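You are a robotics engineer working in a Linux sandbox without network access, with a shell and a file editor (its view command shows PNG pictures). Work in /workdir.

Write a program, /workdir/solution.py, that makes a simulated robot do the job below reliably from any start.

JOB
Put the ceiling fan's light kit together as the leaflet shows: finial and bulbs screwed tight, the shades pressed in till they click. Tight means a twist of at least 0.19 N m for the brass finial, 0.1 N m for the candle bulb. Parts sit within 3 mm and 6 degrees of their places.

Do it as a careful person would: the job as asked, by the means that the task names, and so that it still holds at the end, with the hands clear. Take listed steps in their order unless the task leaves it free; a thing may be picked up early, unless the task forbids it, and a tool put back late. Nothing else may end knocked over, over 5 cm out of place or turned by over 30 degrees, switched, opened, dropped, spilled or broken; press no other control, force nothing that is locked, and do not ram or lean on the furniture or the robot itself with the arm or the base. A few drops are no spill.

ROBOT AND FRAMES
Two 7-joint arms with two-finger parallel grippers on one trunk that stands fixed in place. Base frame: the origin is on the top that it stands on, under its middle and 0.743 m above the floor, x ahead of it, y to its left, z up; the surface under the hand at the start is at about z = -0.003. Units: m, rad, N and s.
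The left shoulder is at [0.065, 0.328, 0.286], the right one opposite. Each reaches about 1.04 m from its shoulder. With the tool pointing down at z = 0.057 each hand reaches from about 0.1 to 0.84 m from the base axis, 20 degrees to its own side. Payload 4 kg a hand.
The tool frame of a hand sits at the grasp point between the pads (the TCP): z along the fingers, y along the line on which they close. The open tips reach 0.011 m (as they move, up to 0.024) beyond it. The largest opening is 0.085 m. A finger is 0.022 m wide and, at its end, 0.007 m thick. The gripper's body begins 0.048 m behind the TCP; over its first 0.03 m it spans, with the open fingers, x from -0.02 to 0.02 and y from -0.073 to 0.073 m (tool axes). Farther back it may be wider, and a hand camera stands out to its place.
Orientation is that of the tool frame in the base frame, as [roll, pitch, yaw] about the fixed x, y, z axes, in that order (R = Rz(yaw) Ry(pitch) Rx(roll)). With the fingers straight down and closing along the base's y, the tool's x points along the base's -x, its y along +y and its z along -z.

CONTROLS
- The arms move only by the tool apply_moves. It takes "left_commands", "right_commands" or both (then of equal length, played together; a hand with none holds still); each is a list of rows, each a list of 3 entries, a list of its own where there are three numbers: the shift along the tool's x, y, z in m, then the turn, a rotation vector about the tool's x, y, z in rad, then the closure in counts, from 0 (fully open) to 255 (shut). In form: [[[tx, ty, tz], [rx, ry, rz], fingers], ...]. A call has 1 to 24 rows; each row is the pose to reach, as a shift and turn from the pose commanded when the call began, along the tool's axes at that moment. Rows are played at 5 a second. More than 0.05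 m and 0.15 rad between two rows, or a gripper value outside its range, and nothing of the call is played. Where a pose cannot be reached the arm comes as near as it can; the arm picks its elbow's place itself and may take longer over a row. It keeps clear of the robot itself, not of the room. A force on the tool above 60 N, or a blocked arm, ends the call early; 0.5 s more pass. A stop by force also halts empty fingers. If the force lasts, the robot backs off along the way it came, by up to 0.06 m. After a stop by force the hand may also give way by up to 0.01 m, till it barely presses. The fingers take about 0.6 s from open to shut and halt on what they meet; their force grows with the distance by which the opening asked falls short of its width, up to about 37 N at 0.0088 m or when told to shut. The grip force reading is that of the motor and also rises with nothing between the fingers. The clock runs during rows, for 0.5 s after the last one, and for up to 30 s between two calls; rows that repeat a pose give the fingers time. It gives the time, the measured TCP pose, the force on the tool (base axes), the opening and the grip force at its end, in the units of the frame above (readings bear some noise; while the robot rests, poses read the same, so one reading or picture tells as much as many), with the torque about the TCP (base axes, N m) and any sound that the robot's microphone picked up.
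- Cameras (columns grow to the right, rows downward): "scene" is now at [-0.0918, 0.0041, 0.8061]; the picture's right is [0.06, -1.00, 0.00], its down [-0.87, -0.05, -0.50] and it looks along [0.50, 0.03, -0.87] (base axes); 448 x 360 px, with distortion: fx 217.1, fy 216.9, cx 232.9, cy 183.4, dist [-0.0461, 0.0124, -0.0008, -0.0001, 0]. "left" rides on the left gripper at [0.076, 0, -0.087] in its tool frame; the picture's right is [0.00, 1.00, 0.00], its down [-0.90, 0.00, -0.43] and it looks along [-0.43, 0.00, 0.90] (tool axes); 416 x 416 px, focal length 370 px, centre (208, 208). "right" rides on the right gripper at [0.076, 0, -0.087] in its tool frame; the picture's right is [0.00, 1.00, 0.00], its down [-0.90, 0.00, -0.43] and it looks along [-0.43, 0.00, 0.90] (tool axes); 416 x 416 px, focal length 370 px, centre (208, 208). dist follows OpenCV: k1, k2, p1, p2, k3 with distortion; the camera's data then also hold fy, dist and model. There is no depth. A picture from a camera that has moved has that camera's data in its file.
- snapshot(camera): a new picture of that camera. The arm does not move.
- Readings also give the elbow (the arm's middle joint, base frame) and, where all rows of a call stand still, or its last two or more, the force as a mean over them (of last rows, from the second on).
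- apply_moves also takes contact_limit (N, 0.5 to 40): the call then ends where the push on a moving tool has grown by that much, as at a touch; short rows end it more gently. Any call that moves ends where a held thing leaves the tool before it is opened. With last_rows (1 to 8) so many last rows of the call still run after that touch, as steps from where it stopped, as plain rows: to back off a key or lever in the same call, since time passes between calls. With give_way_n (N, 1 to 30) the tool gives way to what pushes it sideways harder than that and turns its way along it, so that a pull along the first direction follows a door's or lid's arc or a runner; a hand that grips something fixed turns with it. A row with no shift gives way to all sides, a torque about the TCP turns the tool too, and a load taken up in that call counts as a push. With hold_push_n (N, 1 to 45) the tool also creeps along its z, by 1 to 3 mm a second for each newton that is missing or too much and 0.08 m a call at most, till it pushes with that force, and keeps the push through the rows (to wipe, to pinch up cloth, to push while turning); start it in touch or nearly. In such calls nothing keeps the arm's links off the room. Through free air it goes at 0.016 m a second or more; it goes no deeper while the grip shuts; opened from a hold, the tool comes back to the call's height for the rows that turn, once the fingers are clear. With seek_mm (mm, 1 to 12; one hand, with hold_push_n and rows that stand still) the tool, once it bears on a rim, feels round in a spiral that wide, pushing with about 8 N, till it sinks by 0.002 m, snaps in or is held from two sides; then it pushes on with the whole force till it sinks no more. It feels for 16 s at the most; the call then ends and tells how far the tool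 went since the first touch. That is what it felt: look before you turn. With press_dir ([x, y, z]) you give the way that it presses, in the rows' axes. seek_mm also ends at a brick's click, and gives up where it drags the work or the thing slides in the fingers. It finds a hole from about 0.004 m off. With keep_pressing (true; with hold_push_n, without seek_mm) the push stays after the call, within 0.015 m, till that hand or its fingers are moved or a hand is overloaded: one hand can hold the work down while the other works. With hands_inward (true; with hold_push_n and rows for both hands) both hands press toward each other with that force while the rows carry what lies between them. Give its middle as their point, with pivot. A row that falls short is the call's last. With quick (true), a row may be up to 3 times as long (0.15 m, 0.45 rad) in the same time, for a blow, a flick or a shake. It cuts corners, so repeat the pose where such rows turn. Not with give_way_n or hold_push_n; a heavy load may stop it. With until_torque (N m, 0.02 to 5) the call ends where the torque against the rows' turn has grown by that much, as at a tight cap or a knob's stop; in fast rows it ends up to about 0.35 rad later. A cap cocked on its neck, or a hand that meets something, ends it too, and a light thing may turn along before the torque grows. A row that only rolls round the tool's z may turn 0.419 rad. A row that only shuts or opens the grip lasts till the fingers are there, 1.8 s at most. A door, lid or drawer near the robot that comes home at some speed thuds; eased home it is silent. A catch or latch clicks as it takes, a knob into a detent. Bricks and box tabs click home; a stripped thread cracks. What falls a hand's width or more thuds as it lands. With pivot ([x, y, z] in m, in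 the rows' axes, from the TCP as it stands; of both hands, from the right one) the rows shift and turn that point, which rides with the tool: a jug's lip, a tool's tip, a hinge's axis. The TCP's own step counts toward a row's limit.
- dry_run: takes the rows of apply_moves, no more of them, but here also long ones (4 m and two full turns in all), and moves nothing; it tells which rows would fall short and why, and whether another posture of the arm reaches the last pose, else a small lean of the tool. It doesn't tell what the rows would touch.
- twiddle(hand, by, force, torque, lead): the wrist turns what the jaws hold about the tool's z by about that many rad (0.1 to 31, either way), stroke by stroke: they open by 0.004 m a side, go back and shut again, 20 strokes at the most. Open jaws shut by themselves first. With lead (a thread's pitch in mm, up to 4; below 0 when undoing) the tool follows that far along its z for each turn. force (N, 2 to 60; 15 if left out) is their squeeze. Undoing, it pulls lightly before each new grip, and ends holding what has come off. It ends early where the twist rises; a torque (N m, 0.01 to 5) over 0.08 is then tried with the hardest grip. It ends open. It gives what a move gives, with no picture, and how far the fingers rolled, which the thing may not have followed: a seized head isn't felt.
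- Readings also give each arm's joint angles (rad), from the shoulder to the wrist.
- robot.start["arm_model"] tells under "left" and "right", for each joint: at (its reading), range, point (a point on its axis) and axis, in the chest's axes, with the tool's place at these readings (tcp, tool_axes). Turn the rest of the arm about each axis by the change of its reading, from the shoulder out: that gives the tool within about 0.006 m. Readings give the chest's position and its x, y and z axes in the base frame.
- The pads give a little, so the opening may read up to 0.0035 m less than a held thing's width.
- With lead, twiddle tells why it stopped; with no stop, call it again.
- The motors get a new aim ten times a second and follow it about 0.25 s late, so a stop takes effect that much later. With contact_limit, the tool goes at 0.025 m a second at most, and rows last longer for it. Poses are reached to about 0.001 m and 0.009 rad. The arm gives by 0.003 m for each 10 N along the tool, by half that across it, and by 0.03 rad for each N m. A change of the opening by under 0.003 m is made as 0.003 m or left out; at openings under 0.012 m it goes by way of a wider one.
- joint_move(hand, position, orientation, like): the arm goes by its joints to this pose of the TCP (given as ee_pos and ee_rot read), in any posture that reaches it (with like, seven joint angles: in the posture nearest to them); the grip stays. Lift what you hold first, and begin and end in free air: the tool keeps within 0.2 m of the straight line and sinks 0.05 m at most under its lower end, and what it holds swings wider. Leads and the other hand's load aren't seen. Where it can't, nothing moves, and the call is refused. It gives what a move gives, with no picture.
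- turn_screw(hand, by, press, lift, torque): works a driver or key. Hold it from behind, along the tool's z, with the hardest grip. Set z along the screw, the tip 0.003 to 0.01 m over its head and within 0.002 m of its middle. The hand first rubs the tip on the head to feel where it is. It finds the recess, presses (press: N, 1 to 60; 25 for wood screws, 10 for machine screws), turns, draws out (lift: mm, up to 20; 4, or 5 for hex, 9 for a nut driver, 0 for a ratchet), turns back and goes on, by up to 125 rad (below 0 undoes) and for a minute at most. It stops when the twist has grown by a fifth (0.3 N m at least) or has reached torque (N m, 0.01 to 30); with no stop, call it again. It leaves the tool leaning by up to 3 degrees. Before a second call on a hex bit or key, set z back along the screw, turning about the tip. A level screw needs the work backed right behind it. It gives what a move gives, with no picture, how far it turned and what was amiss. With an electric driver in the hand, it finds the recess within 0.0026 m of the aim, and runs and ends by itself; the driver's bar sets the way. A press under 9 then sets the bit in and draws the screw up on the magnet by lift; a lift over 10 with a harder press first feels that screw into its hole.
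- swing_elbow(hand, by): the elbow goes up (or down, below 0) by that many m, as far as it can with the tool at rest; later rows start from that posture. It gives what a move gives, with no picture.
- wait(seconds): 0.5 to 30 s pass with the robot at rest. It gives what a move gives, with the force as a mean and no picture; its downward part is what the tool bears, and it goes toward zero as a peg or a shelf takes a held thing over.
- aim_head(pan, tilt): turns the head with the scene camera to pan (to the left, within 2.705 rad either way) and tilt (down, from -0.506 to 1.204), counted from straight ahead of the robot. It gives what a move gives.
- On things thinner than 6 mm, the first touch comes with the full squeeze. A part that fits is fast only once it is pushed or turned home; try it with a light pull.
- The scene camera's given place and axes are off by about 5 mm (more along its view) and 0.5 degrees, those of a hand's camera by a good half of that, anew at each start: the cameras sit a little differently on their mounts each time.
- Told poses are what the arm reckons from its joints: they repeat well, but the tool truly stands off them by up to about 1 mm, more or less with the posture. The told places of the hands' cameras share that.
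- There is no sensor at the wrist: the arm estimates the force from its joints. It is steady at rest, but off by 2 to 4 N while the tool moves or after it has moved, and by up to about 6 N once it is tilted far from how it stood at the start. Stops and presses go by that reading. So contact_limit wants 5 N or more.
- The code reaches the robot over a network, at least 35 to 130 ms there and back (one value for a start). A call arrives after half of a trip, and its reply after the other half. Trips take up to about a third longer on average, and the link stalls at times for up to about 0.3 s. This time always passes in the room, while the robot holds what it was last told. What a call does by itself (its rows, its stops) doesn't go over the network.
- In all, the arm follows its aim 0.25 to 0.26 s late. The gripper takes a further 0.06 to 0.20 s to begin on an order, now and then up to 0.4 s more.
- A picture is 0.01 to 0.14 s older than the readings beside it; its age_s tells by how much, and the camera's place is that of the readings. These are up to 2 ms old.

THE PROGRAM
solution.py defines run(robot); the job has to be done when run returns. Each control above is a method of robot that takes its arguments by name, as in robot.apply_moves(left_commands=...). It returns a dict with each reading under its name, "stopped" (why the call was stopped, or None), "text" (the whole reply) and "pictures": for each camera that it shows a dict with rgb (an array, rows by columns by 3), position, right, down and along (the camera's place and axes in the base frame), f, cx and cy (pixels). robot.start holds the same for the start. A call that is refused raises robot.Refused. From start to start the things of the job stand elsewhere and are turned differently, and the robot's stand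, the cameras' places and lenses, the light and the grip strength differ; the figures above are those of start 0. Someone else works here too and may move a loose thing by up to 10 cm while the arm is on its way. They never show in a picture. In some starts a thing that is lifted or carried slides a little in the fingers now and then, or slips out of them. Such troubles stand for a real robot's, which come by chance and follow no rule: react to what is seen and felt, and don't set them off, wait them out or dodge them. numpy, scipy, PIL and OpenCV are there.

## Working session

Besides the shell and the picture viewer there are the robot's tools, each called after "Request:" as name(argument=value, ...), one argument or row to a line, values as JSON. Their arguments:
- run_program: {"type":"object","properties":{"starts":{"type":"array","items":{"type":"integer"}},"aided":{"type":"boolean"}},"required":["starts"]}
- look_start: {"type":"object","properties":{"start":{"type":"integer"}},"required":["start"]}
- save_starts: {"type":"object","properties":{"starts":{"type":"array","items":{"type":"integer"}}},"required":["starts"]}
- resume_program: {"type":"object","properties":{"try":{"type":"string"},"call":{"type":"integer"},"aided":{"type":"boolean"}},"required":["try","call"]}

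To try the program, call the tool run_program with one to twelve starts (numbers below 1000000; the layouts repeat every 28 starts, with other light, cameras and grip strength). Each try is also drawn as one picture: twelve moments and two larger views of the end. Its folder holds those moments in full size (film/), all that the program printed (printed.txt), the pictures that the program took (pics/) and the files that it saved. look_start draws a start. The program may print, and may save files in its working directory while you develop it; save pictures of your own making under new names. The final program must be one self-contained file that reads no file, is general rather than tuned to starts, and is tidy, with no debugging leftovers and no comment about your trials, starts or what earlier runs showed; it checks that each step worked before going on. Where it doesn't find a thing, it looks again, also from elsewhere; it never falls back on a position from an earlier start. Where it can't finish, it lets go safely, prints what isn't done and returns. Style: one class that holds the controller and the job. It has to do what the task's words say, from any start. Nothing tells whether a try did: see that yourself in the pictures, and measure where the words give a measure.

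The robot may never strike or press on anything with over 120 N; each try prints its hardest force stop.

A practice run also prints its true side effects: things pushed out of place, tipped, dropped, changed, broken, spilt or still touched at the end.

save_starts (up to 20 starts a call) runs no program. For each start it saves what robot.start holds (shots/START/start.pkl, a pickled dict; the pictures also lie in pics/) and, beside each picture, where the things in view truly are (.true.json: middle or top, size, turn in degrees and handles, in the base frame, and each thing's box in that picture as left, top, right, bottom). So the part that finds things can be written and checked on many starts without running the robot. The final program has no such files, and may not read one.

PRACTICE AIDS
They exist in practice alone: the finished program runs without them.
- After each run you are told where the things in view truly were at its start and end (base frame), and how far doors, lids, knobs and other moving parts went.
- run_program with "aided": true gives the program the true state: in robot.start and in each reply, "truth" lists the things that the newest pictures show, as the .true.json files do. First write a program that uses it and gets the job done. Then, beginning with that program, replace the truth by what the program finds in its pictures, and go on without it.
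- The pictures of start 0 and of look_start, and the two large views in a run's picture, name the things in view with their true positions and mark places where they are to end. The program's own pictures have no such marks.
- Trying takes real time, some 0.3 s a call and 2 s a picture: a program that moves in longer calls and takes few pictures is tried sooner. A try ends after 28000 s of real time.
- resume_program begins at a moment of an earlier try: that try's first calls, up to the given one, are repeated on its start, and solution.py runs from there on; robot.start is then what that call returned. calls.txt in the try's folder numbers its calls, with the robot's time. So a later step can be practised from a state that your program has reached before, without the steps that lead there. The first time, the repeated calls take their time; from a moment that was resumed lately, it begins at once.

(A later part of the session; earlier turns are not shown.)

```bash
cd /workdir && cat src/b_arm.py
```

```text
    # ------------------------------------------------------------------ readings and moves

    def call(self, control, **arguments):
        """Runs a control, keeps its readings and listens for a click; tells why it was stopped, if it was."""
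        self.now = getattr(self.robot, control)(**arguments)
        self.clicked |= any(word in str(self.now.get('heard')) for word in ('snap', 'click'))
        return self.now['stopped']

    def pose(self, hand):
        return np.array(self.now[hand + '_ee_pos']), Rotation.from_euler('xyz', self.now[hand + '_ee_rot']).as_matrix()

    def joints(self, hand):
        return np.array(self.now[hand + '_joint angles'])

    def opening(self, hand):
        return self.now[hand + '_gripper_width']

    def play(self, hand, shifts, twists, **limits):
        rows = [[shift.tolist(), twist.tolist(), self.closure[hand]] for shift, twist in zip(shifts, twists)]
        return self.call('apply_moves', **{hand + '_commands': rows}, **limits)

    def grip(self, hand, width):
        closure = int(np.clip(round(255 * (1 - width / OPEN)), 0, 255))
        if closure != self.closure[hand]:
            self.closure[hand] = closure
            self.play(hand, np.zeros((2, 3)), np.zeros((2, 3)))

    def move(self, hand, p, R, step=0.03, **limits):
        """Takes the tool straight to a pose; with limits, tells whether they stopped it."""
        here, axes = self.pose(hand)
        shift, twist = axes.T @ (p - here), rotation_vector(axes.T @ R)
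        count = int(np.clip(np.ceil(max(np.linalg.norm(shift) / step, np.linalg.norm(twist) / 0.12)), 1, 24))
        shares = np.arange(1, count + 1)[:, None] / count
        stopped = self.play(hand, shares * shift, shares * twist, **limits)
        self.check_grip(hand)
        if stopped and not limits:
            raise RuntimeError(f'the {hand} arm was stopped: {stopped}')
        return stopped

    def check_grip(self, hand):
        """Tells by the opening that a part is still held; a lost one is later sought near the hand."""
        part = self.held[hand]
        width = part.grip.width * self.scale if part else 0
        if part and not max(width - 0.007, 0.0015) < self.opening(hand) < width + 0.007:
            self.held[hand] = None
            self.hints.append(self.pose(hand)[0])
            raise RuntimeError(f'the {part.kind} is not between the fingers')

    # ------------------------------------------------------------------ the arms' geometry

    def stretched_arm(self, hand):
        """An arm's joint axes and links with all its joints at zero, when it points straight up."""
        model = {key: np.array(value) for key, value in self.now['arm_model'][hand].items()}
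        points = np.vstack([model['point'], model['tcp']])
        R, axes, links = np.eye(3), [], []
        for at, axis, link in zip(model['at'], model['axis'], np.diff(points, axis=0)):
            R = R @ turn(-at * axis)
            axes.append(np.round(R @ axis))
            links.append(R @ link)
        return Record(base=model['point'][0] + self.now['chest position'], axes=np.array(axes),
                      links=np.array(links), tool=R @ model['tool_axes'].T, ranges=model['range'])

    def links(self, hand, q):
        """For each posture, the places of the joints and the TCP, and the tool's axes."""
        arm = self.arms[hand]
        R, points = np.eye(3), [np.tile(arm.base, (len(q), 1))]
        for angles, axis, link in zip(q.T, arm.axes, arm.links):
            R = R @ turn(np.outer(angles, axis))
            points.append(points[-1] + R @ link)
        return np.stack(points, 1), R @ arm.tool

    def postures(self, hand, p, R):
        """For each pose, the two postures with the elbow up: the wrist bent one way and the other."""
        arm = self.arms[hand]
        neck, upper, fore, wrist = np.add.reduceat(arm.links[:, 2], [0, 1, 3, 5])
        x, y, z = (p - wrist * R[..., 2] - arm.base - neck * UP).T
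        elbow = np.arccos(np.clip((x * x + y * y + z * z - upper ** 2 - fore ** 2) / (2 * upper * fore), -1, 1))
        swing = np.arctan2(y, x)
        lean = np.arctan2(np.hypot(x, y), z) - np.arctan2(fore * np.sin(elbow), upper + fore * np.cos(elbow))
        rest = turn(np.outer(-lean - elbow, [0, 1, 0])) @ turn(np.outer(-swing, UP)) @ R @ arm.tool.T
        return arm.axes.sum(1) * np.array([
            np.column_stack([swing, lean, 0 * x, elbow, np.arctan2(way * rest[:, 1, 2], way * rest[:, 0, 2]),
                             way * np.arccos(np.clip(rest[:, 2, 2], -1, 1)),
                             np.arctan2(way * rest[:, 2, 1], -way * rest[:, 2, 0])]) for way in (1, -1)])

    def leeway(self, hand, q):
        """How far each posture keeps from the joints' ends and from a stretched elbow."""
        low, high = self.arms[hand].ranges.T
        return np.minimum(np.minimum(q - low, high - q).min(-1), q[..., 3] - 0.25)

    def arm_balls(self, hand, q, width, load=None):
        """For each posture, balls that stand for the hand, what it holds and the arm."""
        joints, R = self.links(hand, q)
        local = hand_balls(width)
        for section, p, axes in self.solids(load) if load else []:
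            skin = (section[:, :1, None] * level(around(6)) + section[:, 1:, None] * UP).reshape(-1, 3)
            local = np.vstack([local, np.column_stack([p + skin @ axes.T, np.full(len(skin), 0.004)])])
        points, radii = [joints[:, 7:] + np.einsum('nij,bj->nbi', R, local[:, :3])], [local[:, 3]]
        for first, last, shares, sizes in ((1, 3, (0.42, 0.6, 0.8, 1), (0.06, 0.055, 0.07, 0.08)),
                                           (3, 5, (0.25, 0.5, 0.75, 1), (0.065, 0.05, 0.05, 0.065)),
                                           (5, 7, (0.17, 0.33), (0.055, 0.045))):
            points.append(joints[:, [first]] + np.array(shares)[:, None] * (joints[:, [last]] - joints[:, [first]]))
            radii.append(sizes)
        return np.dstack([np.hstack(points), np.tile(np.concatenate(radii), (len(q), 1))])

    def standing_balls(self, hand, load=None):
        return self.arm_balls(hand, self.joints(hand)[None], self.opening(hand), load)[0]

    def clearance(self, hand, q, width, load=None, alone=False):
        """For each posture, how far each ball keeps from the room, the things and, unless alone, the other arm."""
        balls, joints = self.arm_balls(hand, q, width, load), self.links(hand, q)[0]
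        ground = np.interp(self.facing * balls[..., 1], SEEN_GROUND, [ALOFT, self.floor, self.floor, ALOFT])
        gap = np.minimum(self.gaps(balls, self.things()), balls[..., 2] - balls[..., 3] - ground)
        upper_arm = np.linspace(joints[:, 1], joints[:, 3], 6, axis=1)
        gap[:, -1] = np.minimum(gap[:, -1], np.linalg.norm(upper_arm - joints[:, 7:], axis=2).min(1) - 0.135)
        if not alone:
            other = np.vstack([self.standing_balls(OTHER[hand], self.held[OTHER[hand]]), self.claimed[OTHER[hand]]])
            gap = np.minimum(gap, apart(balls, other) - 0.01)
        return gap

    def stances(self, hand, stops, R, width, alone=True, overlap=0.0):
        """Rates tool axes with which the hand is to pass straight through some stops.

        Gives for each the posture at its first stop, and its merit: 0 at best, and minus
        infinity where it can't be done. The pads may seem to overlap things by that much.
        """
        q = np.array([self.postures(hand, np.broadcast_to(p, (len(R), 3)), R) for p in stops])
        leeway = self.leeway(hand, q).min(0)
        able = (leeway > 0.12) & (np.ptp(q, axis=0).max(-1) < 1.2)
        merit = np.full(able.shape, -np.inf)
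        if able.any():
            gap = np.min([self.clearance(hand, at[able], width, alone=alone) for at in q], 0)
            clear = (gap[:, :PADS].min(1) > -overlap) & (gap[:, PADS:].min(1) > 0.001)
            merit[able] = np.where(clear, 100 * (gap[:, PADS + 7:].min(1) - ROOM), -np.inf)
        merit -= 5 * np.maximum(0.5 - leeway, 0) + 10 * np.maximum(0.4 - np.abs(q[..., 5]).min(0), 0)
        merit -= 0.5 * np.linalg.norm((q[0] - self.joints(hand)) * JOINT_WEIGHTS, axis=-1)
        behind_mast = -np.sign(self.arms[hand].base[1]) * self.arms[hand].axes[0, 2] * q[0, ..., 0] > 1.75
        merit -= 20 * behind_mast
        return q[0][merit.argmax(0), np.arange(len(R))], merit.max(0)

    # ------------------------------------------------------------------ ways through the air

    def route(self, hand, goal, room):
        """Postures through which the arm gets to the goal with that much room to spare, if any."""
        def gaps(q):
            return np.minimum(self.clearance(hand, q, self.opening(hand), self.held[hand]).min(1), room)

        def toll(one, two):
            """What a leg costs extra for staying near things after it has left a tight end."""
            count = 3 + int(np.abs((nodes[one] - nodes[two]) * JOINT_WEIGHTS).sum() / 0.04)
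            gap, gain = gaps(np.linspace(nodes[one], nodes[two], count)), 0.002 * np.arange(count)
            wanted = np.minimum(np.minimum(gap[0] + gain, gap[-1] + gain[::-1]), room) - 0.004
            return 200 * max((wanted - gap).max(), 0) if gap.min() > wanted.min() else np.inf

        ends = np.array([self.joints(hand), goal])
        joints, R = self.links(hand, ends)
        vias = [self.postures(hand, joints[:, 7] + lift * UP - back * R[..., 2], R).reshape(-1, 7)
                for lift, back in ((0.05, 0), (0.12, 0), (0.22, 0), (0.03, 0.07), (0.1, 0.1))]
        vias.append(np.linspace(*ends, 150) + self.random.normal(size=(150, 7)) * [0.4, 0.35, 0, 0.35, 0.5, 0.5, 0.7])
        vias.append(ends * [1, 0, 0, 0, 0, 0, 1] + TUCKED * self.arms[hand].axes.sum(1))
        vias = np.vstack(vias + self.trail[hand][-12:])
        vias = vias[(self.leeway(hand, vias) > 0.1) & (self.links(hand, vias)[0][:, 7, 2] < CEILING)]
        nodes = np.vstack([ends, vias[gaps(vias) > room - 0.004]])
        costs, checked = cdist(nodes * JOINT_WEIGHTS, nodes * JOINT_WEIGHTS) + 0.2, set()
        for _ in range(1200):
            lengths, onward = dijkstra(costs, indices=1, return_predecessors=True)
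            if np.isinf(lengths[0]):
                break
            path = [0]
            while path[-1] != 1 and (path[-1], onward[path[-1]]) in checked:
                path.append(onward[path[-1]])
            if path[-1] == 1:
                return list(nodes[path[1:]])
            one, two = path[-1], onward[path[-1]]
            costs[one, two] = costs[two, one] = costs[one, two] + toll(one, two)
            checked |= {(one, two), (two, one)}
        return []

    def swing(self, hand, goal, halvings=3):
        """Moves the joints evenly to a posture, in legs on which the tool goes nearly straight.

        Tells whether the robot would go that way.
        """
        q = np.linspace(self.joints(hand), goal, 9)
        joints, R = self.links(hand, q)
        tcp = joints[:, 7]
        sinks = min(tcp[0, 2], tcp[-1, 2]) - tcp[:, 2].min()
        strays = np.linalg.norm(tcp - np.linspace(tcp[0], tcp[-1], 9), axis=1).max()
        if not halvings or sinks < 0.035 and strays < 0.15:
            with contextlib.suppress(self.robot.Refused):
                stopped = self.call('joint_move', hand=hand, position=tcp[-1].tolist(), like=goal.tolist(),
                                    orientation=Rotation.from_matrix(R[-1]).as_euler('xyz').tolist())
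                self.check_grip(hand)
                if stopped:
                    raise RuntimeError(f'the {hand} arm was stopped: {stopped}')
                return True
        return halvings > 0 and self.swing(hand, q[4], halvings - 1) and self.swing(hand, goal, halvings - 1)

    def travel(self, hand, goals, merits=(0.0,)):
        """Goes to the best of the postures to which there is a way, and tells which that is."""
        for room in np.linspace(ROOM, ROOM / 2, 6) if np.isfinite(merits).any() else []:
            choice = int(np.argmax(merits))
            way = self.route(hand, goals[choice], room)
            self.trail[hand] += way
            if way and all(self.swing(hand, posture) for posture in way):
                return choice
            merits = merits - 8 * np.exp(-4 * np.sum(((goals - goals[choice]) * JOINT_WEIGHTS) ** 2, 1))
        raise RuntimeError(f'there is no clear way for the {hand} arm')

    def park(self, hand):
        """Takes an arm up and out to its own side."""
        arm = self.arms[hand]
        rest = np.array([0.55 * np.sign(arm.base[1]), -0.1, 0, 1.5, 0, 1.6, 0]) * arm.axes.sum(1)
        rest[6] = np.clip(self.joints(hand)[6], -2, 2)
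        self.claimed[hand] = NO_BALLS
        if np.abs(self.joints(hand) - rest).max() > 0.2:
            self.travel(hand, rest[None])
```

```bash
cd /workdir && cat src/c_see.py
```

```text
    # ------------------------------------------------------------------ shapes

    def thing(self, kind, p, R):
        return Record(kind=kind, p=np.array(p, float), R=R, score=0.0)

    def things(self, but=None):
        return [t for t in self.fixed + self.loose + [self.fitter, self.leaflet] if t is not None and t is not but]

    def scale_of(self, thing):
        return 1 if thing.kind in ('column', 'mast', 'leaflet') else self.scale

    def height(self, kind):
        return SECTION[kind][:, 1].max() * self.scale if kind in SECTION else 0.012 if kind == 'board' else 0.1

    def radius(self, kind):
        return SECTION[kind][:, 0].max() * self.scale

    def middle(self, thing):
        return thing.p + thing.R[:, 2] * self.height(thing.kind) / 2

    def seat(self, index, rise=0.0, fitter=None):
        """A point on the axis of cup 0 to 3, or of the stud (None), in the kit's own scale."""
        fitter = fitter or self.fitter
        out = 0 if index is None else CUP_CIRCLE * level(index * np.pi / 2)
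        return fitter.p + fitter.R @ (out + rise * UP) * self.scale

    def solids(self, thing):
        """The solids of revolution, as (section, origin, axes), that make up a thing."""
        if thing.kind == 'fitter':
            parts = [('hub', None, 0)] + [('cup', k, 0) for k in range(4)]
            parts += [(kind, k, rise) for (kind, k), rise in self.mounted.items()]
            return [(SECTION[kind] * self.scale, self.seat(k, rise, thing), thing.R)
                    for kind, k, rise in parts]
        if thing.kind == 'board':
            return [(SECTION['holder'] * self.scale, thing.p + thing.R @ at * self.scale, thing.R) for at in HOLDERS]
        return [(SECTION[thing.kind] * self.scale_of(thing), thing.p, thing.R)] if thing.kind in SECTION else []

    def seated(self, kind, index):
        return self.thing(kind, self.seat(index, self.mounted[kind, index]), self.fitter.R)

    def load(self, hand):
        """What a hand holds, in the base frame."""
        (p, R), part = self.pose(hand), self.held[hand]
        return self.thing(part.kind, p + R @ part.p, R @ part.R)

    @staticmethod
    def as_held(part, p, R, grip):
        return Record(kind=part.kind, p=R.T @ (part.p - p), R=R.T @ part.R, grip=grip)

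    def marks(self, thing):
        """A few points spread over a thing, to tell how well it is in sight."""
        if thing.kind == 'fitter':
            return np.array([self.seat(index, 0.06, thing) for index in (None, 0, 1, 2, 3)])
        if thing.kind == 'board':
            return thing.p + (HOLDERS * self.scale + 0.02 * UP) @ thing.R.T
        axis = np.linspace(thing.p, 2 * self.middle(thing) - thing.p, 3)
        return (axis[:, None] + 0.7 * self.radius(thing.kind) * level(around(5)) @ thing.R.T).reshape(-1, 3)

    def gaps(self, balls, things):
        """How far each ball keeps clear of the things, up to ROOM."""
        if balls.size > 80000:
            return np.concatenate([self.gaps(half, things) for half in np.array_split(balls, 2)])
        points, radii = balls[..., :3].reshape(-1, 3), balls[..., 3].ravel()
        gap = np.full(len(points), ROOM)
        for thing in things:
            if thing.kind in FACE:
                local = (points - thing.p) @ thing.R / self.scale_of(thing)
                near = np.flatnonzero(local[:, 2] < PRISM[thing.kind][:, 1].max() + radii + ROOM)
                x, y, z = local[near].T
                ways = np.array([np.abs(x) - FACE[thing.kind][1, 0], beyond(PRISM[thing.kind], y, z)])
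                away = np.linalg.norm(np.maximum(ways, 0), axis=0) + np.minimum(ways.max(0), 0)
                gap[near] = np.minimum(gap[near], away - radii[near] - 0.01 * (thing.kind == 'leaflet'))
            for section, p, R in self.solids(thing):
                near = np.flatnonzero(cdist([p], points)[0] < np.hypot(*section.T).max() + radii + ROOM)
                x, y, h = ((points[near] - p) @ R).T
                gap[near] = np.minimum(gap[near], beyond(section, np.hypot(x, y), h) - radii[near])
        return gap.reshape(balls.shape[:-1])

    def cones(self, things):
        """All faces of the things: origins, axes, and the section's first and last points."""
        rows = [np.hstack([np.tile(np.r_[p, R[:, 2]], (len(section) - 1, 1)), section[:-1], section[1:]])
                for thing in things for section, p, R in self.solids(thing)]
        return np.split(np.vstack(rows + [np.zeros((0, 10))]), [3, 6, 8], axis=1)

    def outline(self, thing, eye, spacing):
        """Points on the contours and creases of a thing as seen from eye, with their tangents."""
        points, tangents = [], []
        if thing.kind in FACE:
            corners = thing.p + self.scale_of(thing) * FACE[thing.kind] @ thing.R.T
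            sides = np.roll(corners, -1, 0) - corners
            points, tangents = [corners + share * sides for share in np.linspace(0.03, 0.97, 20)], [unit(sides)] * 20
        for section, p, R in self.solids(thing):
            local = R.T @ (eye - p)
            away, bearing = np.hypot(*local[:2]), np.arctan2(local[1], local[0])
            steps = np.diff(section, axis=0)
            dr, dh = unit(steps).T
            swing, base = dh * away, -dh * section[:-1, 0] - dr * (local[2] - section[:-1, 1])
            for i, (r, h) in enumerate(section[:-1]):
                if abs(base[i]) < swing[i]:
                    count = int(np.ceil(np.hypot(*steps[i]) / spacing))
                    along = section[i] + (np.arange(count)[:, None] + 0.5) / count * steps[i]
                    for out in level(bearing + np.array([-1, 1]) * np.arccos(-base[i] / swing[i])):
                        plane = np.array([out, UP]) @ R.T
                        points.append(p + along @ plane)
                        tangents.append(np.tile([dr[i], dh[i]] @ plane, (count, 1)))
                if i == 0:
                    continue
                angles = around(max(8, int(2 * np.pi * r / spacing)))
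                before, after = (swing[i - 1:i + 1, None] * np.cos(angles) + base[i - 1:i + 1, None]) > 0
                bend = np.arctan2(dr[i - 1] * dh[i] - dh[i - 1] * dr[i], dr[i - 1] * dr[i] + dh[i - 1] * dh[i])
                angles = bearing + angles[(before != after) & (bend > 0) | before & after & (bend > 0.75)]
                points.append(p + (r * level(angles) + h * UP) @ R.T)
                tangents.append(level(angles + np.pi / 2) @ R.T)
        return np.vstack(points), np.vstack(tangents)

    def hidden(self, points, eye, things, balls):
        """Which of the points the things or the balls hide from the eye."""
        rays = unit(eye - points)
        far = np.linalg.norm(eye - points, axis=1)[:, None]
        to_ball = balls[:, :3] - points[:, None]
        t = np.einsum('pbk,pk->pb', to_ball, rays)
        missed = np.sum(to_ball ** 2, 2) - t ** 2
        hit = ((missed < (balls[:, 3] + 0.002) ** 2) & (t > 0) & (t < far)).any(1)
        origin, axis, first, last = self.cones(things)
        dr, dh = unit(last - first).T
        start = points[:, None] - origin
        h0, h1 = np.einsum('pck,ck->pc', start, axis), rays @ axis.T
        xx, xd, dd = np.sum(start ** 2, 2) - h0 ** 2, np.einsum('pck,pk->pc', start, rays) - h0 * h1, 1 - h1 ** 2
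        e0, e1 = dh * first[:, 0] + dr * (h0 - first[:, 1]), dr * h1
        a, b = dh ** 2 * dd - e1 ** 2, dh ** 2 * xd - e0 * e1
        square = e0 ** 2 * dd - 2 * e0 * e1 * xd + e1 ** 2 * xx - dh ** 2 * (xx * dd - xd ** 2)
        for sign in (-1, 1):
            t = (sign * np.abs(dh) * np.sqrt(np.abs(square)) - b) / (a + 1e-15)
            r = np.sqrt(np.abs(xx + 2 * t * xd + t * t * dd)) - first[:, 0]
            h = h0 + t * h1 - first[:, 1]
            along = r * dr + h * dh
            hit |= ((np.abs(r * dh - h * dr) < 1e-6) & (along > 0) & (t > 0.003) & (t < far)
                    & (along < np.linalg.norm(last - first, axis=1))).any(1)
        return hit

    # ------------------------------------------------------------------ pictures

    def snap(self, hand):
        """A view: a hand's picture made ready for edge finding, with its camera's data."""
        picture = self.robot.snapshot(camera=hand)['pictures'][hand]
        rgb = cv2.GaussianBlur(picture['rgb'].astype(np.float32), (0, 0), 0.8)
        at = np.array(picture['position'])
        balls = np.vstack([self.standing_balls(hand) for hand in HANDS])
        balls = balls[np.linalg.norm(balls[:, :3] - at, axis=1) > balls[:, 3] + 0.02]
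        return Record(hand=hand, rgb=rgb, image=np.log(rgb + 40), ridges=None, balls=balls, at=at,
                      f=picture['f'], centre=np.array([picture['cx'], picture['cy']]) - 0.5,
                      axes=np.column_stack([picture[k] for k in ('right', 'down', 'along')]))

    def eye(self, view):
        mount = self.mount[view.hand]
        return view.at + view.axes @ mount[:3], view.axes @ turn(mount[3:])

    def project(self, view, points):
        eye, axes = self.eye(view)
        local = (points - eye) @ axes
        return local[..., :2] / np.maximum(local[..., 2:], 0.01) * view.f + view.centre

    @staticmethod
    def inside(view, pixels):
        return ((pixels > 2) & (pixels < np.array(view.rgb.shape[1::-1]) - 3)).all(-1)

    @staticmethod
    def sample(image, pixels):
        return cv2.remap(image, pixels.astype(np.float32), None, cv2.INTER_LINEAR,
                         borderMode=cv2.BORDER_REPLICATE)

    def contour(self, thing, view, others, pitch=5):
        """The outline's points that a view shows: in space, in pixels, and their normals there."""
        eye = self.eye(view)[0]
        points, tangents = self.outline(thing, eye, pitch * np.linalg.norm(eye - self.middle(thing)) / view.f)
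        pixels = self.project(view, points)
        normals = unit(self.project(view, points + 1e-4 * tangents) - pixels)[:, ::-1] * [1, -1]
        seen = self.inside(view, pixels)
        seen[seen] = ~self.hidden(points[seen], eye, [thing] + [t for t in others if t is not thing], view.balls)
        return points[seen], pixels[seen], normals[seen]

    def edges(self, view, pixels, normals, reach):
        """How far along each normal the likeliest edge lies, and how clear it is (0 to 1)."""
        steps = np.arange(-np.ceil(reach) - 1, np.ceil(reach) + 1.1, 0.5)
        line = pixels[:, None] + steps[:, None] * normals[:, None]
        side = normals[:, None, ::-1] * [1, -1]
        left, right = self.sample(view.image, line - side), self.sample(view.image, line + side)
        both = (left + right) / 2
        slope = np.linalg.norm(both[:, 2:] - both[:, :-2], axis=2)
        askew = np.linalg.norm(right - left, axis=2)[:, 2:-2] / 2
        before, peak, after = slope[:, :-2], slope[:, 1:-1], slope[:, 2:]
        clear = np.maximum(peak - 1.5 * askew - 0.005, 0) * (peak >= before) * (peak >= after)
        clear /= clear + 0.025
        best = np.arange(len(pixels)), np.argmax(clear * np.exp(-0.5 * (steps[2:-2] / reach) ** 2), 1)
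        shift = 0.25 * (before - after)[best] / np.minimum((before - 2 * peak + after)[best], -1e-6)
        return steps[2:-2][best[1]] + np.clip(shift, -0.25, 0.25), clear[best]

    def match(self, thing, views, others):
        """The share of a thing's outline that lies on edges in the views."""
        marks = [np.zeros(6)]
        for view in views:
            _, pixels, normals = self.contour(thing, view, others, 3)
            if len(pixels):
                once = np.unique(np.round(pixels / 2.5), axis=0, return_index=True)[1]
                slack = 0.8 + 0.0007 * view.f / np.linalg.norm(view.at - thing.p)
                off, clear = self.edges(view, pixels[once], normals[once], slack)
                marks.append(clear * np.exp(-0.5 * (off / slack) ** 2))
        return float(np.concatenate(marks).mean())

    def fit(self, free, views, others, widest=6, calibrate=False):
        """Moves things till their outlines lie on the views' edges.

        free pairs each thing with how far it is likely to be off along and about its own axes.
        Edges are sought within widest pixels at first, then ever nearer. Each view may be off a
        little as a whole, since the arm is: the views are given back trued. With calibrate, the
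        cameras' mounts and the kit's scale are fitted too.
        """
        things = [thing for thing, _ in free]
        others = things + [t for t in others if all(t is not u for u in things)]
        first_view, first_mount = 6 * len(free), 6 * len(free) + 3 * len(views)
        loose = np.r_[np.ravel([spread for _, spread in free]), np.full(3 * len(views), 0.0005),
                      np.r_[np.tile([0.003, 0.003, 0.006, 0.006, 0.006, 0.006], 2), 0.04] * calibrate]
        moved = np.zeros(len(loose))
        if calibrate:
            moved[first_mount:] = np.r_[self.mount['left'], self.mount['right'], self.scale - 1] / loose[first_mount:]
        views = [Record(**vars(view)) for view in views]
        for reach in [r for r in (10, 8, 7, 6, 4, 3, 2, 1.5) if r <= widest]:
            rows, offs, weights = [], [], []
            for (i, thing), (j, view) in itertools.product(enumerate(things), enumerate(views)):
                points, pixels, normals = self.contour(thing, view, others, 4)
                if not len(points):
                    continue
                off, clear = self.edges(view, pixels, normals, reach)
                eye, axes = self.eye(view)
                local = (points - eye) @ axes
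                pull = np.column_stack([normals, -np.sum(normals * local[:, :2], 1) / local[:, 2]])
                pull *= view.f / local[:, 2:]
                world = pull @ axes.T
                row = np.zeros((len(points), len(loose)))
                row[:, 6 * i:6 * i + 3] = world @ thing.R
                row[:, 6 * i + 3:6 * i + 6] = np.cross(points - self.middle(thing), world) @ thing.R
                row[:, first_view + 3 * j:first_view + 3 * j + 3] = -world
                k = first_mount + 6 * (view.hand == 'right')
                row[:, k:k + 6] = -np.hstack([pull, np.cross(local, pull)])
                row[:, -1] = np.sum(world * (points - thing.p), 1)
                rows.append(row * loose)
                offs.append(off)
                weights.append(clear)
            if not rows:
                break
            rows, offs, weights = np.vstack(rows), np.concatenate(offs), np.concatenate(weights)
            step = np.zeros(len(loose))
            for spread in np.array([1, 0.6, 0.4, 0.3, 0.3]) * reach:
                weighted = rows.T * (weights / (1 + ((offs - rows @ step) / spread) ** 2) ** 2 / reach)
                step = np.linalg.solve(weighted @ rows + np.eye(len(loose)), weighted @ offs - moved)
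            moved += step
            step *= loose
            for thing, change in zip(things, step[:first_view].reshape(-1, 6)):
                middle = self.middle(thing) + thing.R @ change[:3]
                thing.R = thing.R @ turn(change[3:])
                thing.p = thing.p + middle - self.middle(thing)
            for view, change in zip(views, step[first_view:first_mount].reshape(-1, 3)):
                view.at = view.at + change
            for hand, change in zip(HANDS, step[first_mount:-1].reshape(2, 6)):
                self.mount[hand] = self.mount[hand] + change
            self.scale *= 1 + step[-1]
        return views
```

```bash
cd /workdir && cat src/d_find.py
```

```text
    def refit(self, thing, views, others, twists=(), shifts=(), spread=None, least=SEEN):
        """Fits a thing from where it is taken to be, and from there turned or shifted; keeps the best."""
        middle, half = self.middle(thing), self.height(thing.kind) / 2
        trials = [self.thing(thing.kind, thing.p + shift, thing.R) for shift in (0, *shifts)]
        trials += [self.thing(thing.kind, middle - half * R[:, 2], R) for R in (turn(t) @ thing.R for t in twists)]
        others = [t for t in others if t is not thing]
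        for trial in trials:
            self.fit([(trial, spread or SPREAD[thing.kind])], views, others,
                     6 if thing.kind in SECTION else 10, calibrate=self.fitter is None)
            trial.score = self.match(trial, views, others)
        best = max(trials, key=lambda t: t.score)
        if best.score > least:
            vars(thing).update(vars(best))
        return best.score > least

    # ------------------------------------------------------------------ finding things

    def ridges(self, view):
        """For twelve directions, how clear an edge across that direction lies near each pixel."""
        if view.ridges is None:
            dx, dy = (cv2.Sobel(view.image, cv2.CV_32F, *order, scale=0.125) for order in ((1, 0), (0, 1)))
            slope = np.array([np.linalg.norm(dx * np.cos(a) + dy * np.sin(a), axis=2) for a in around(24)[:12]])
            clear = np.maximum(slope - 1.5 * np.roll(slope, 6, 0) - 0.005, 0).astype(np.float32)
            view.ridges = np.array([cv2.GaussianBlur(cv2.dilate(c / (c + 0.04), None), (0, 0), 1) for c in clear])
        return view.ridges

    def rests(self, kind):
        """The ways a thing may rest: the height of its middle over the table, and its axes."""
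        half = self.height(kind) / 2
        if kind not in SECTION:
            alike = kind == 'fitter' and all(index is None for _, index in self.mounted)
            return [(half, spins(120)[:30 if alike else 120])]
        rests = [(half + 0.005, [np.eye(3)])]
        for rise, slope in {'finial': [(0.016, 0)], 'shade': [(0.039, 0.2)],
                            'bulb': [(0.02, 0), (0.024, 0.45), (0.024, -0.45)]}.get(kind, []):
            rests.append((rise, [frame(level(a) + slope * UP, UP) for a in around(30)]))
        return rests

    def coloured_like(self, kind, view, middles):
        """Whether the view shows that kind's colour round these places; vain searches make it less strict."""
        spread, blues, lights = COLOUR[kind]
        pixels = self.project(view, middles[:, None] + spread * level(around(7)))
        rgb = self.sample(view.rgb, pixels)
        blue = np.percentile(rgb[..., 2] / (rgb.max(2) + 1), 85 if kind == 'leaflet' else 50, 1)
        light = np.percentile(rgb.max(2), 25 if kind == 'board' else 50, 1)
        amiss = np.abs(blue - np.clip(blue, *blues)) + np.abs(light - np.clip(light, *lights)) / 255
        return self.inside(view, pixels).all(1) & (amiss <= 0.05 * self.vain_searches)

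    def guesses(self, kind, view, centre, span):
        """Poses near the centre in which a thing's outline meets the view's edges, best first."""
        step = 0.003 if kind in SECTION else 0.006
        tile = np.stack(np.meshgrid(*[np.arange(-20, 20) * step] * 2, [0]), -1).reshape(-1, 3)
        count = int(np.ceil(span / (20 * step)))
        corners = (np.arange(count) - (count - 1) / 2) * 40 * step
        ridges, eye, found = self.ridges(view), self.eye(view)[0], []
        for x, y, (rise, turns) in itertools.product(corners, corners, self.rests(kind)):
            middle = np.array([centre[0] + x, centre[1] + y, self.table + rise])
            shifts = tile[self.coloured_like(kind, view, middle + tile)]
            for R in turns if len(shifts) else []:
                if kind == 'leaflet' and R[:, 1] @ (self.fitter.p - middle) < 0:
                    continue
                thing = self.thing(kind, middle - R[:, 2] * self.height(kind) / 2, R)
                points, tangents = self.outline(thing, eye, 0.008 if kind in ('fitter', 'board', 'shade') else 0.003)
                keep = np.flatnonzero(~self.hidden(points, eye, [thing], NO_BALLS))
                keep = keep[::max(1, len(keep) // (80 if kind in ('fitter', 'board') else 32))]
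                along = self.project(view, points[keep] + 1e-4 * tangents[keep]) - self.project(view, points[keep])
                way = np.round(np.arctan2(-along[:, 0], along[:, 1]) / np.pi * 12).astype(int) % 12
                pixels = self.project(view, points[keep] + shifts[:, None])
                seen = self.inside(view, pixels)
                pixels = ((pixels + 0.5) * seen[..., None]).astype(int)
                scores = np.mean(ridges[way, pixels[..., 1], pixels[..., 0]] * seen, 1)
                while scores.max() > 0.25:
                    best = shifts[scores.argmax()]
                    found.append((scores.max(), self.thing(kind, thing.p + best, R)))
                    scores[np.linalg.norm(shifts - best, axis=1) < 8 * step] = 0
        return [thing for _, thing in sorted(found, key=lambda pair: -pair[0])]

    def overlap(self, one, two):
        """Whether two things would have to share their room."""
        def core(thing):
            sizes = [(*section.max(0), p, R[:, 2]) for section, p, R in self.solids(thing)]
            return np.reshape([np.r_[p + share * h * axis, 0.6 * min(r, share * h, h - share * h)]
                               for r, h, p, axis in sizes for share in (0.3, 0.5, 0.7)], (-1, 4))
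        if one.kind == two.kind and np.linalg.norm(self.middle(one) - self.middle(two)) < 0.025:
            return True
        return any((self.gaps(core(a), [b]) < 0).any() for a, b in ((one, two), (two, one))
                   if a.kind != 'fitter' and (a.kind, b.kind) != ('board', 'bulb'))

    def in_sight(self, thing, view, others):
        marks = self.marks(thing)
        hidden = self.hidden(marks, view.at, [t for t in others if t is not thing], view.balls)
        return np.mean(self.inside(view, self.project(view, marks)) & ~hidden) > 0.55

    def find(self, kind, views, centre, span, known):
        """The things of a kind that the views show near the centre, besides the known ones."""
        tried, fitted = [], []
        for guess in itertools.chain(*itertools.zip_longest(*[self.guesses(kind, v, centre, span) for v in views])):
            if guess is None or len(fitted) >= 16:
                continue
            heading = guess.R[:, 2 if kind in SECTION else 0]
            if any(np.linalg.norm(self.middle(guess) - p) < 0.015 and heading @ z > 0.5 for p, z in tried):
                continue
            tried.append((self.middle(guess), heading))
            if not any(self.overlap(guess, other) for other in known):
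                if self.refit(guess, views, known, least=0.8 * FAINT) and kind in SEATS:
                    self.refit(guess, views, known, tilts(guess.R[:, 2]), least=FAINT)
                fitted.append(guess)
        found, least = [], FAINT if kind == 'leaflet' else SEEN - 0.03 * self.vain_searches
        for thing in sorted(fitted, key=lambda t: -t.score):
            doubts = sum(np.linalg.norm(self.middle(thing) - p) < 0.015 for p in self.phantoms)
            if thing.score > least + 0.06 * doubts and not any(self.overlap(thing, other) for other in known + found):
                shown = [self.coloured_like(kind, view, self.middle(thing)[None])[0] for view in views
                         if kind == 'leaflet' or self.in_sight(thing, view, known)]
                if shown and np.mean(shown) >= 0.5:
                    found.append(thing)
        return found

    # ------------------------------------------------------------------ looking

    def look(self, hands, marks, distance, slope, views=(), but=None):
        """A new view of the marks from about that distance and slope, and from a side not seen yet."""
        target = marks.mean(0)
        slopes = np.repeat([0.3, 0.55, 0.8, 1.05, 1.3], 20)
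        ways = np.cos(slopes)[:, None] * level(np.tile(around(20), 5)) + np.outer(np.sin(slopes), UP)
        worth = self.random.normal(0, 0.2, len(ways)) - 14 * (slopes - slope) ** 2
        for view in views:
            alike = ways @ unit(view.at - target)
            worth -= 6 * alike ** 2 + 20 * alike ** 12
        way, roll, farther = (grid.ravel() for grid in np.meshgrid(range(len(ways)), range(6), [1, 1.25, 1.6]))
        R = np.array([frame(-w, UP) for w in ways])[way] @ spins(12)[2 * roll + 1] @ CAMERA_AXES.T
        p = target + distance * farther[:, None] * ways[way] - R @ CAMERA_AT
        offers = []
        for hand in hands:
            balls = self.standing_balls(OTHER[hand])
            hidden = np.array([self.hidden(marks, target + distance * w, self.things(but), balls).mean() for w in ways])
            q, merit = self.stances(hand, [p], R, OPEN, alone=False, overlap=0.005 - ROOM)
            offers.append((hand, q, merit + (worth - 12 * hidden)[way] - 6 * (farther - 1)))
        hand, q, merit = max(offers, key=lambda offer: offer[2].max())
        self.travel(hand, q, merit)
        self.grip(hand, OPEN)
        return self.snap(hand)

    def look_twice(self, hands, marks, distance, slope, but=None):
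        first = self.look(hands, marks, distance, slope, but=but)
        return [first, self.look([first.hand], marks, distance, slope, [first], but)]

    def free_hands(self):
        return [hand for hand in HANDS if not self.held[hand]]

    def lacking(self, kind):
        """How many things of a kind are not accounted for."""
        known = [t.kind for t in self.loose + list(self.held.values()) if t] + [k for k, _ in self.mounted]
        return len(SEATS.get(kind, [None])) - known.count(kind)

    def review(self, views, centre, span):
        """Brings the list of loose things up to date with what the views show."""
        for thing in list(self.loose):
            if all(self.in_sight(thing, view, self.things()) for view in views):
                self.confirm(thing, views)
        for kind in ('board', 'cover', 'shade', 'bulb', 'board', 'finial'):
            if self.lacking(kind):
                self.loose += self.find(kind, views, centre, span, self.things())[:self.lacking(kind)]

    def confirm(self, thing, views, twists=()):
        """Fits a loose thing to new views and tells whether it is there; if not, it is struck off."""
        there = self.refit(thing, views, self.things(), twists)
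        if not there:
            self.forget(thing)
            self.phantoms.append(self.middle(thing))
        return there

    def forget(self, thing):
        self.loose = [t for t in self.loose if t is not thing]
        self.hints.append(thing.p)

    def search(self, kinds, hints=(), shift=0):
        """Looks at the hints and then over the table, spot by spot, till all things of these kinds are found."""
        for spot in [*hints, *(SEARCH_SPOTS * [1, self.facing] + shift)]:
            if not any(self.lacking(kind) for kind in kinds):
                return
            centre = np.r_[spot[:2], self.table]
            views = self.look_twice(self.free_hands(), centre + 0.12 * level(around(8)), 0.47, 1.35)
            self.review(views, centre, 0.24)
            self.park(views[0].hand)

    def find_one(self, kind, views, centre, span):
        for thing in self.find(kind, views, centre, span, self.fixed):
            return thing
        raise RuntimeError(f'the {kind} is not to be seen')

    def get_ready(self):
        """Finds the fitter, the leaflet and the parts, and trues both cameras on the fitter."""
        for hand in HANDS:
            p, R = self.pose(hand)
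            self.move(hand, np.r_[p[:2], max(p[2], ALOFT + 0.09)], R)
        for hand in sorted(HANDS, key=lambda each: -abs(self.pose(each)[0][1])):
            self.park(hand)
        self.fitter, self.leaflet, self.floor, views = None, None, ALOFT, []
        for hand, sights in SURVEY.items():
            views += [self.look([hand], self.random.normal(spot, 0.05, (8, 3)), 0.78, slope) for spot, slope in sights]
            self.park(hand)
        self.fitter = self.find_one('fitter', views[::2], AHEAD, 0.36 if self.tries else 0.24)
        self.fit([(self.fitter, [0.01, 0.01, 0.006, 0, 0, 0.1])], views, self.fixed, 10, calibrate=True)
        self.leaflet = self.find_one('leaflet', views, self.fitter.p, 0.36)
        self.facing, self.floor = np.sign(self.leaflet.R[1, 1]), 0.09
        for hand in HANDS:
            for distance, slope in ((0.33, 0.6), (0.24, 1.3), (0.27, 0.7)):
                views.append(self.look([hand], self.marks(self.fitter), distance, slope,
                                       [view for view in views[4:] if view.hand == hand], self.fitter))
            self.park(hand)
        self.fit([(self.fitter, [0.01, 0.01, 0.01, 0, 0, 0.1])], views, self.fixed, 10, calibrate=True)
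        if self.match(self.fitter, views, self.fixed) < SEEN:
            raise RuntimeError('the views of the fitter do not agree')
        self.table = self.floor = self.fitter.p[2]
        self.search(['board', *SEATS])
```

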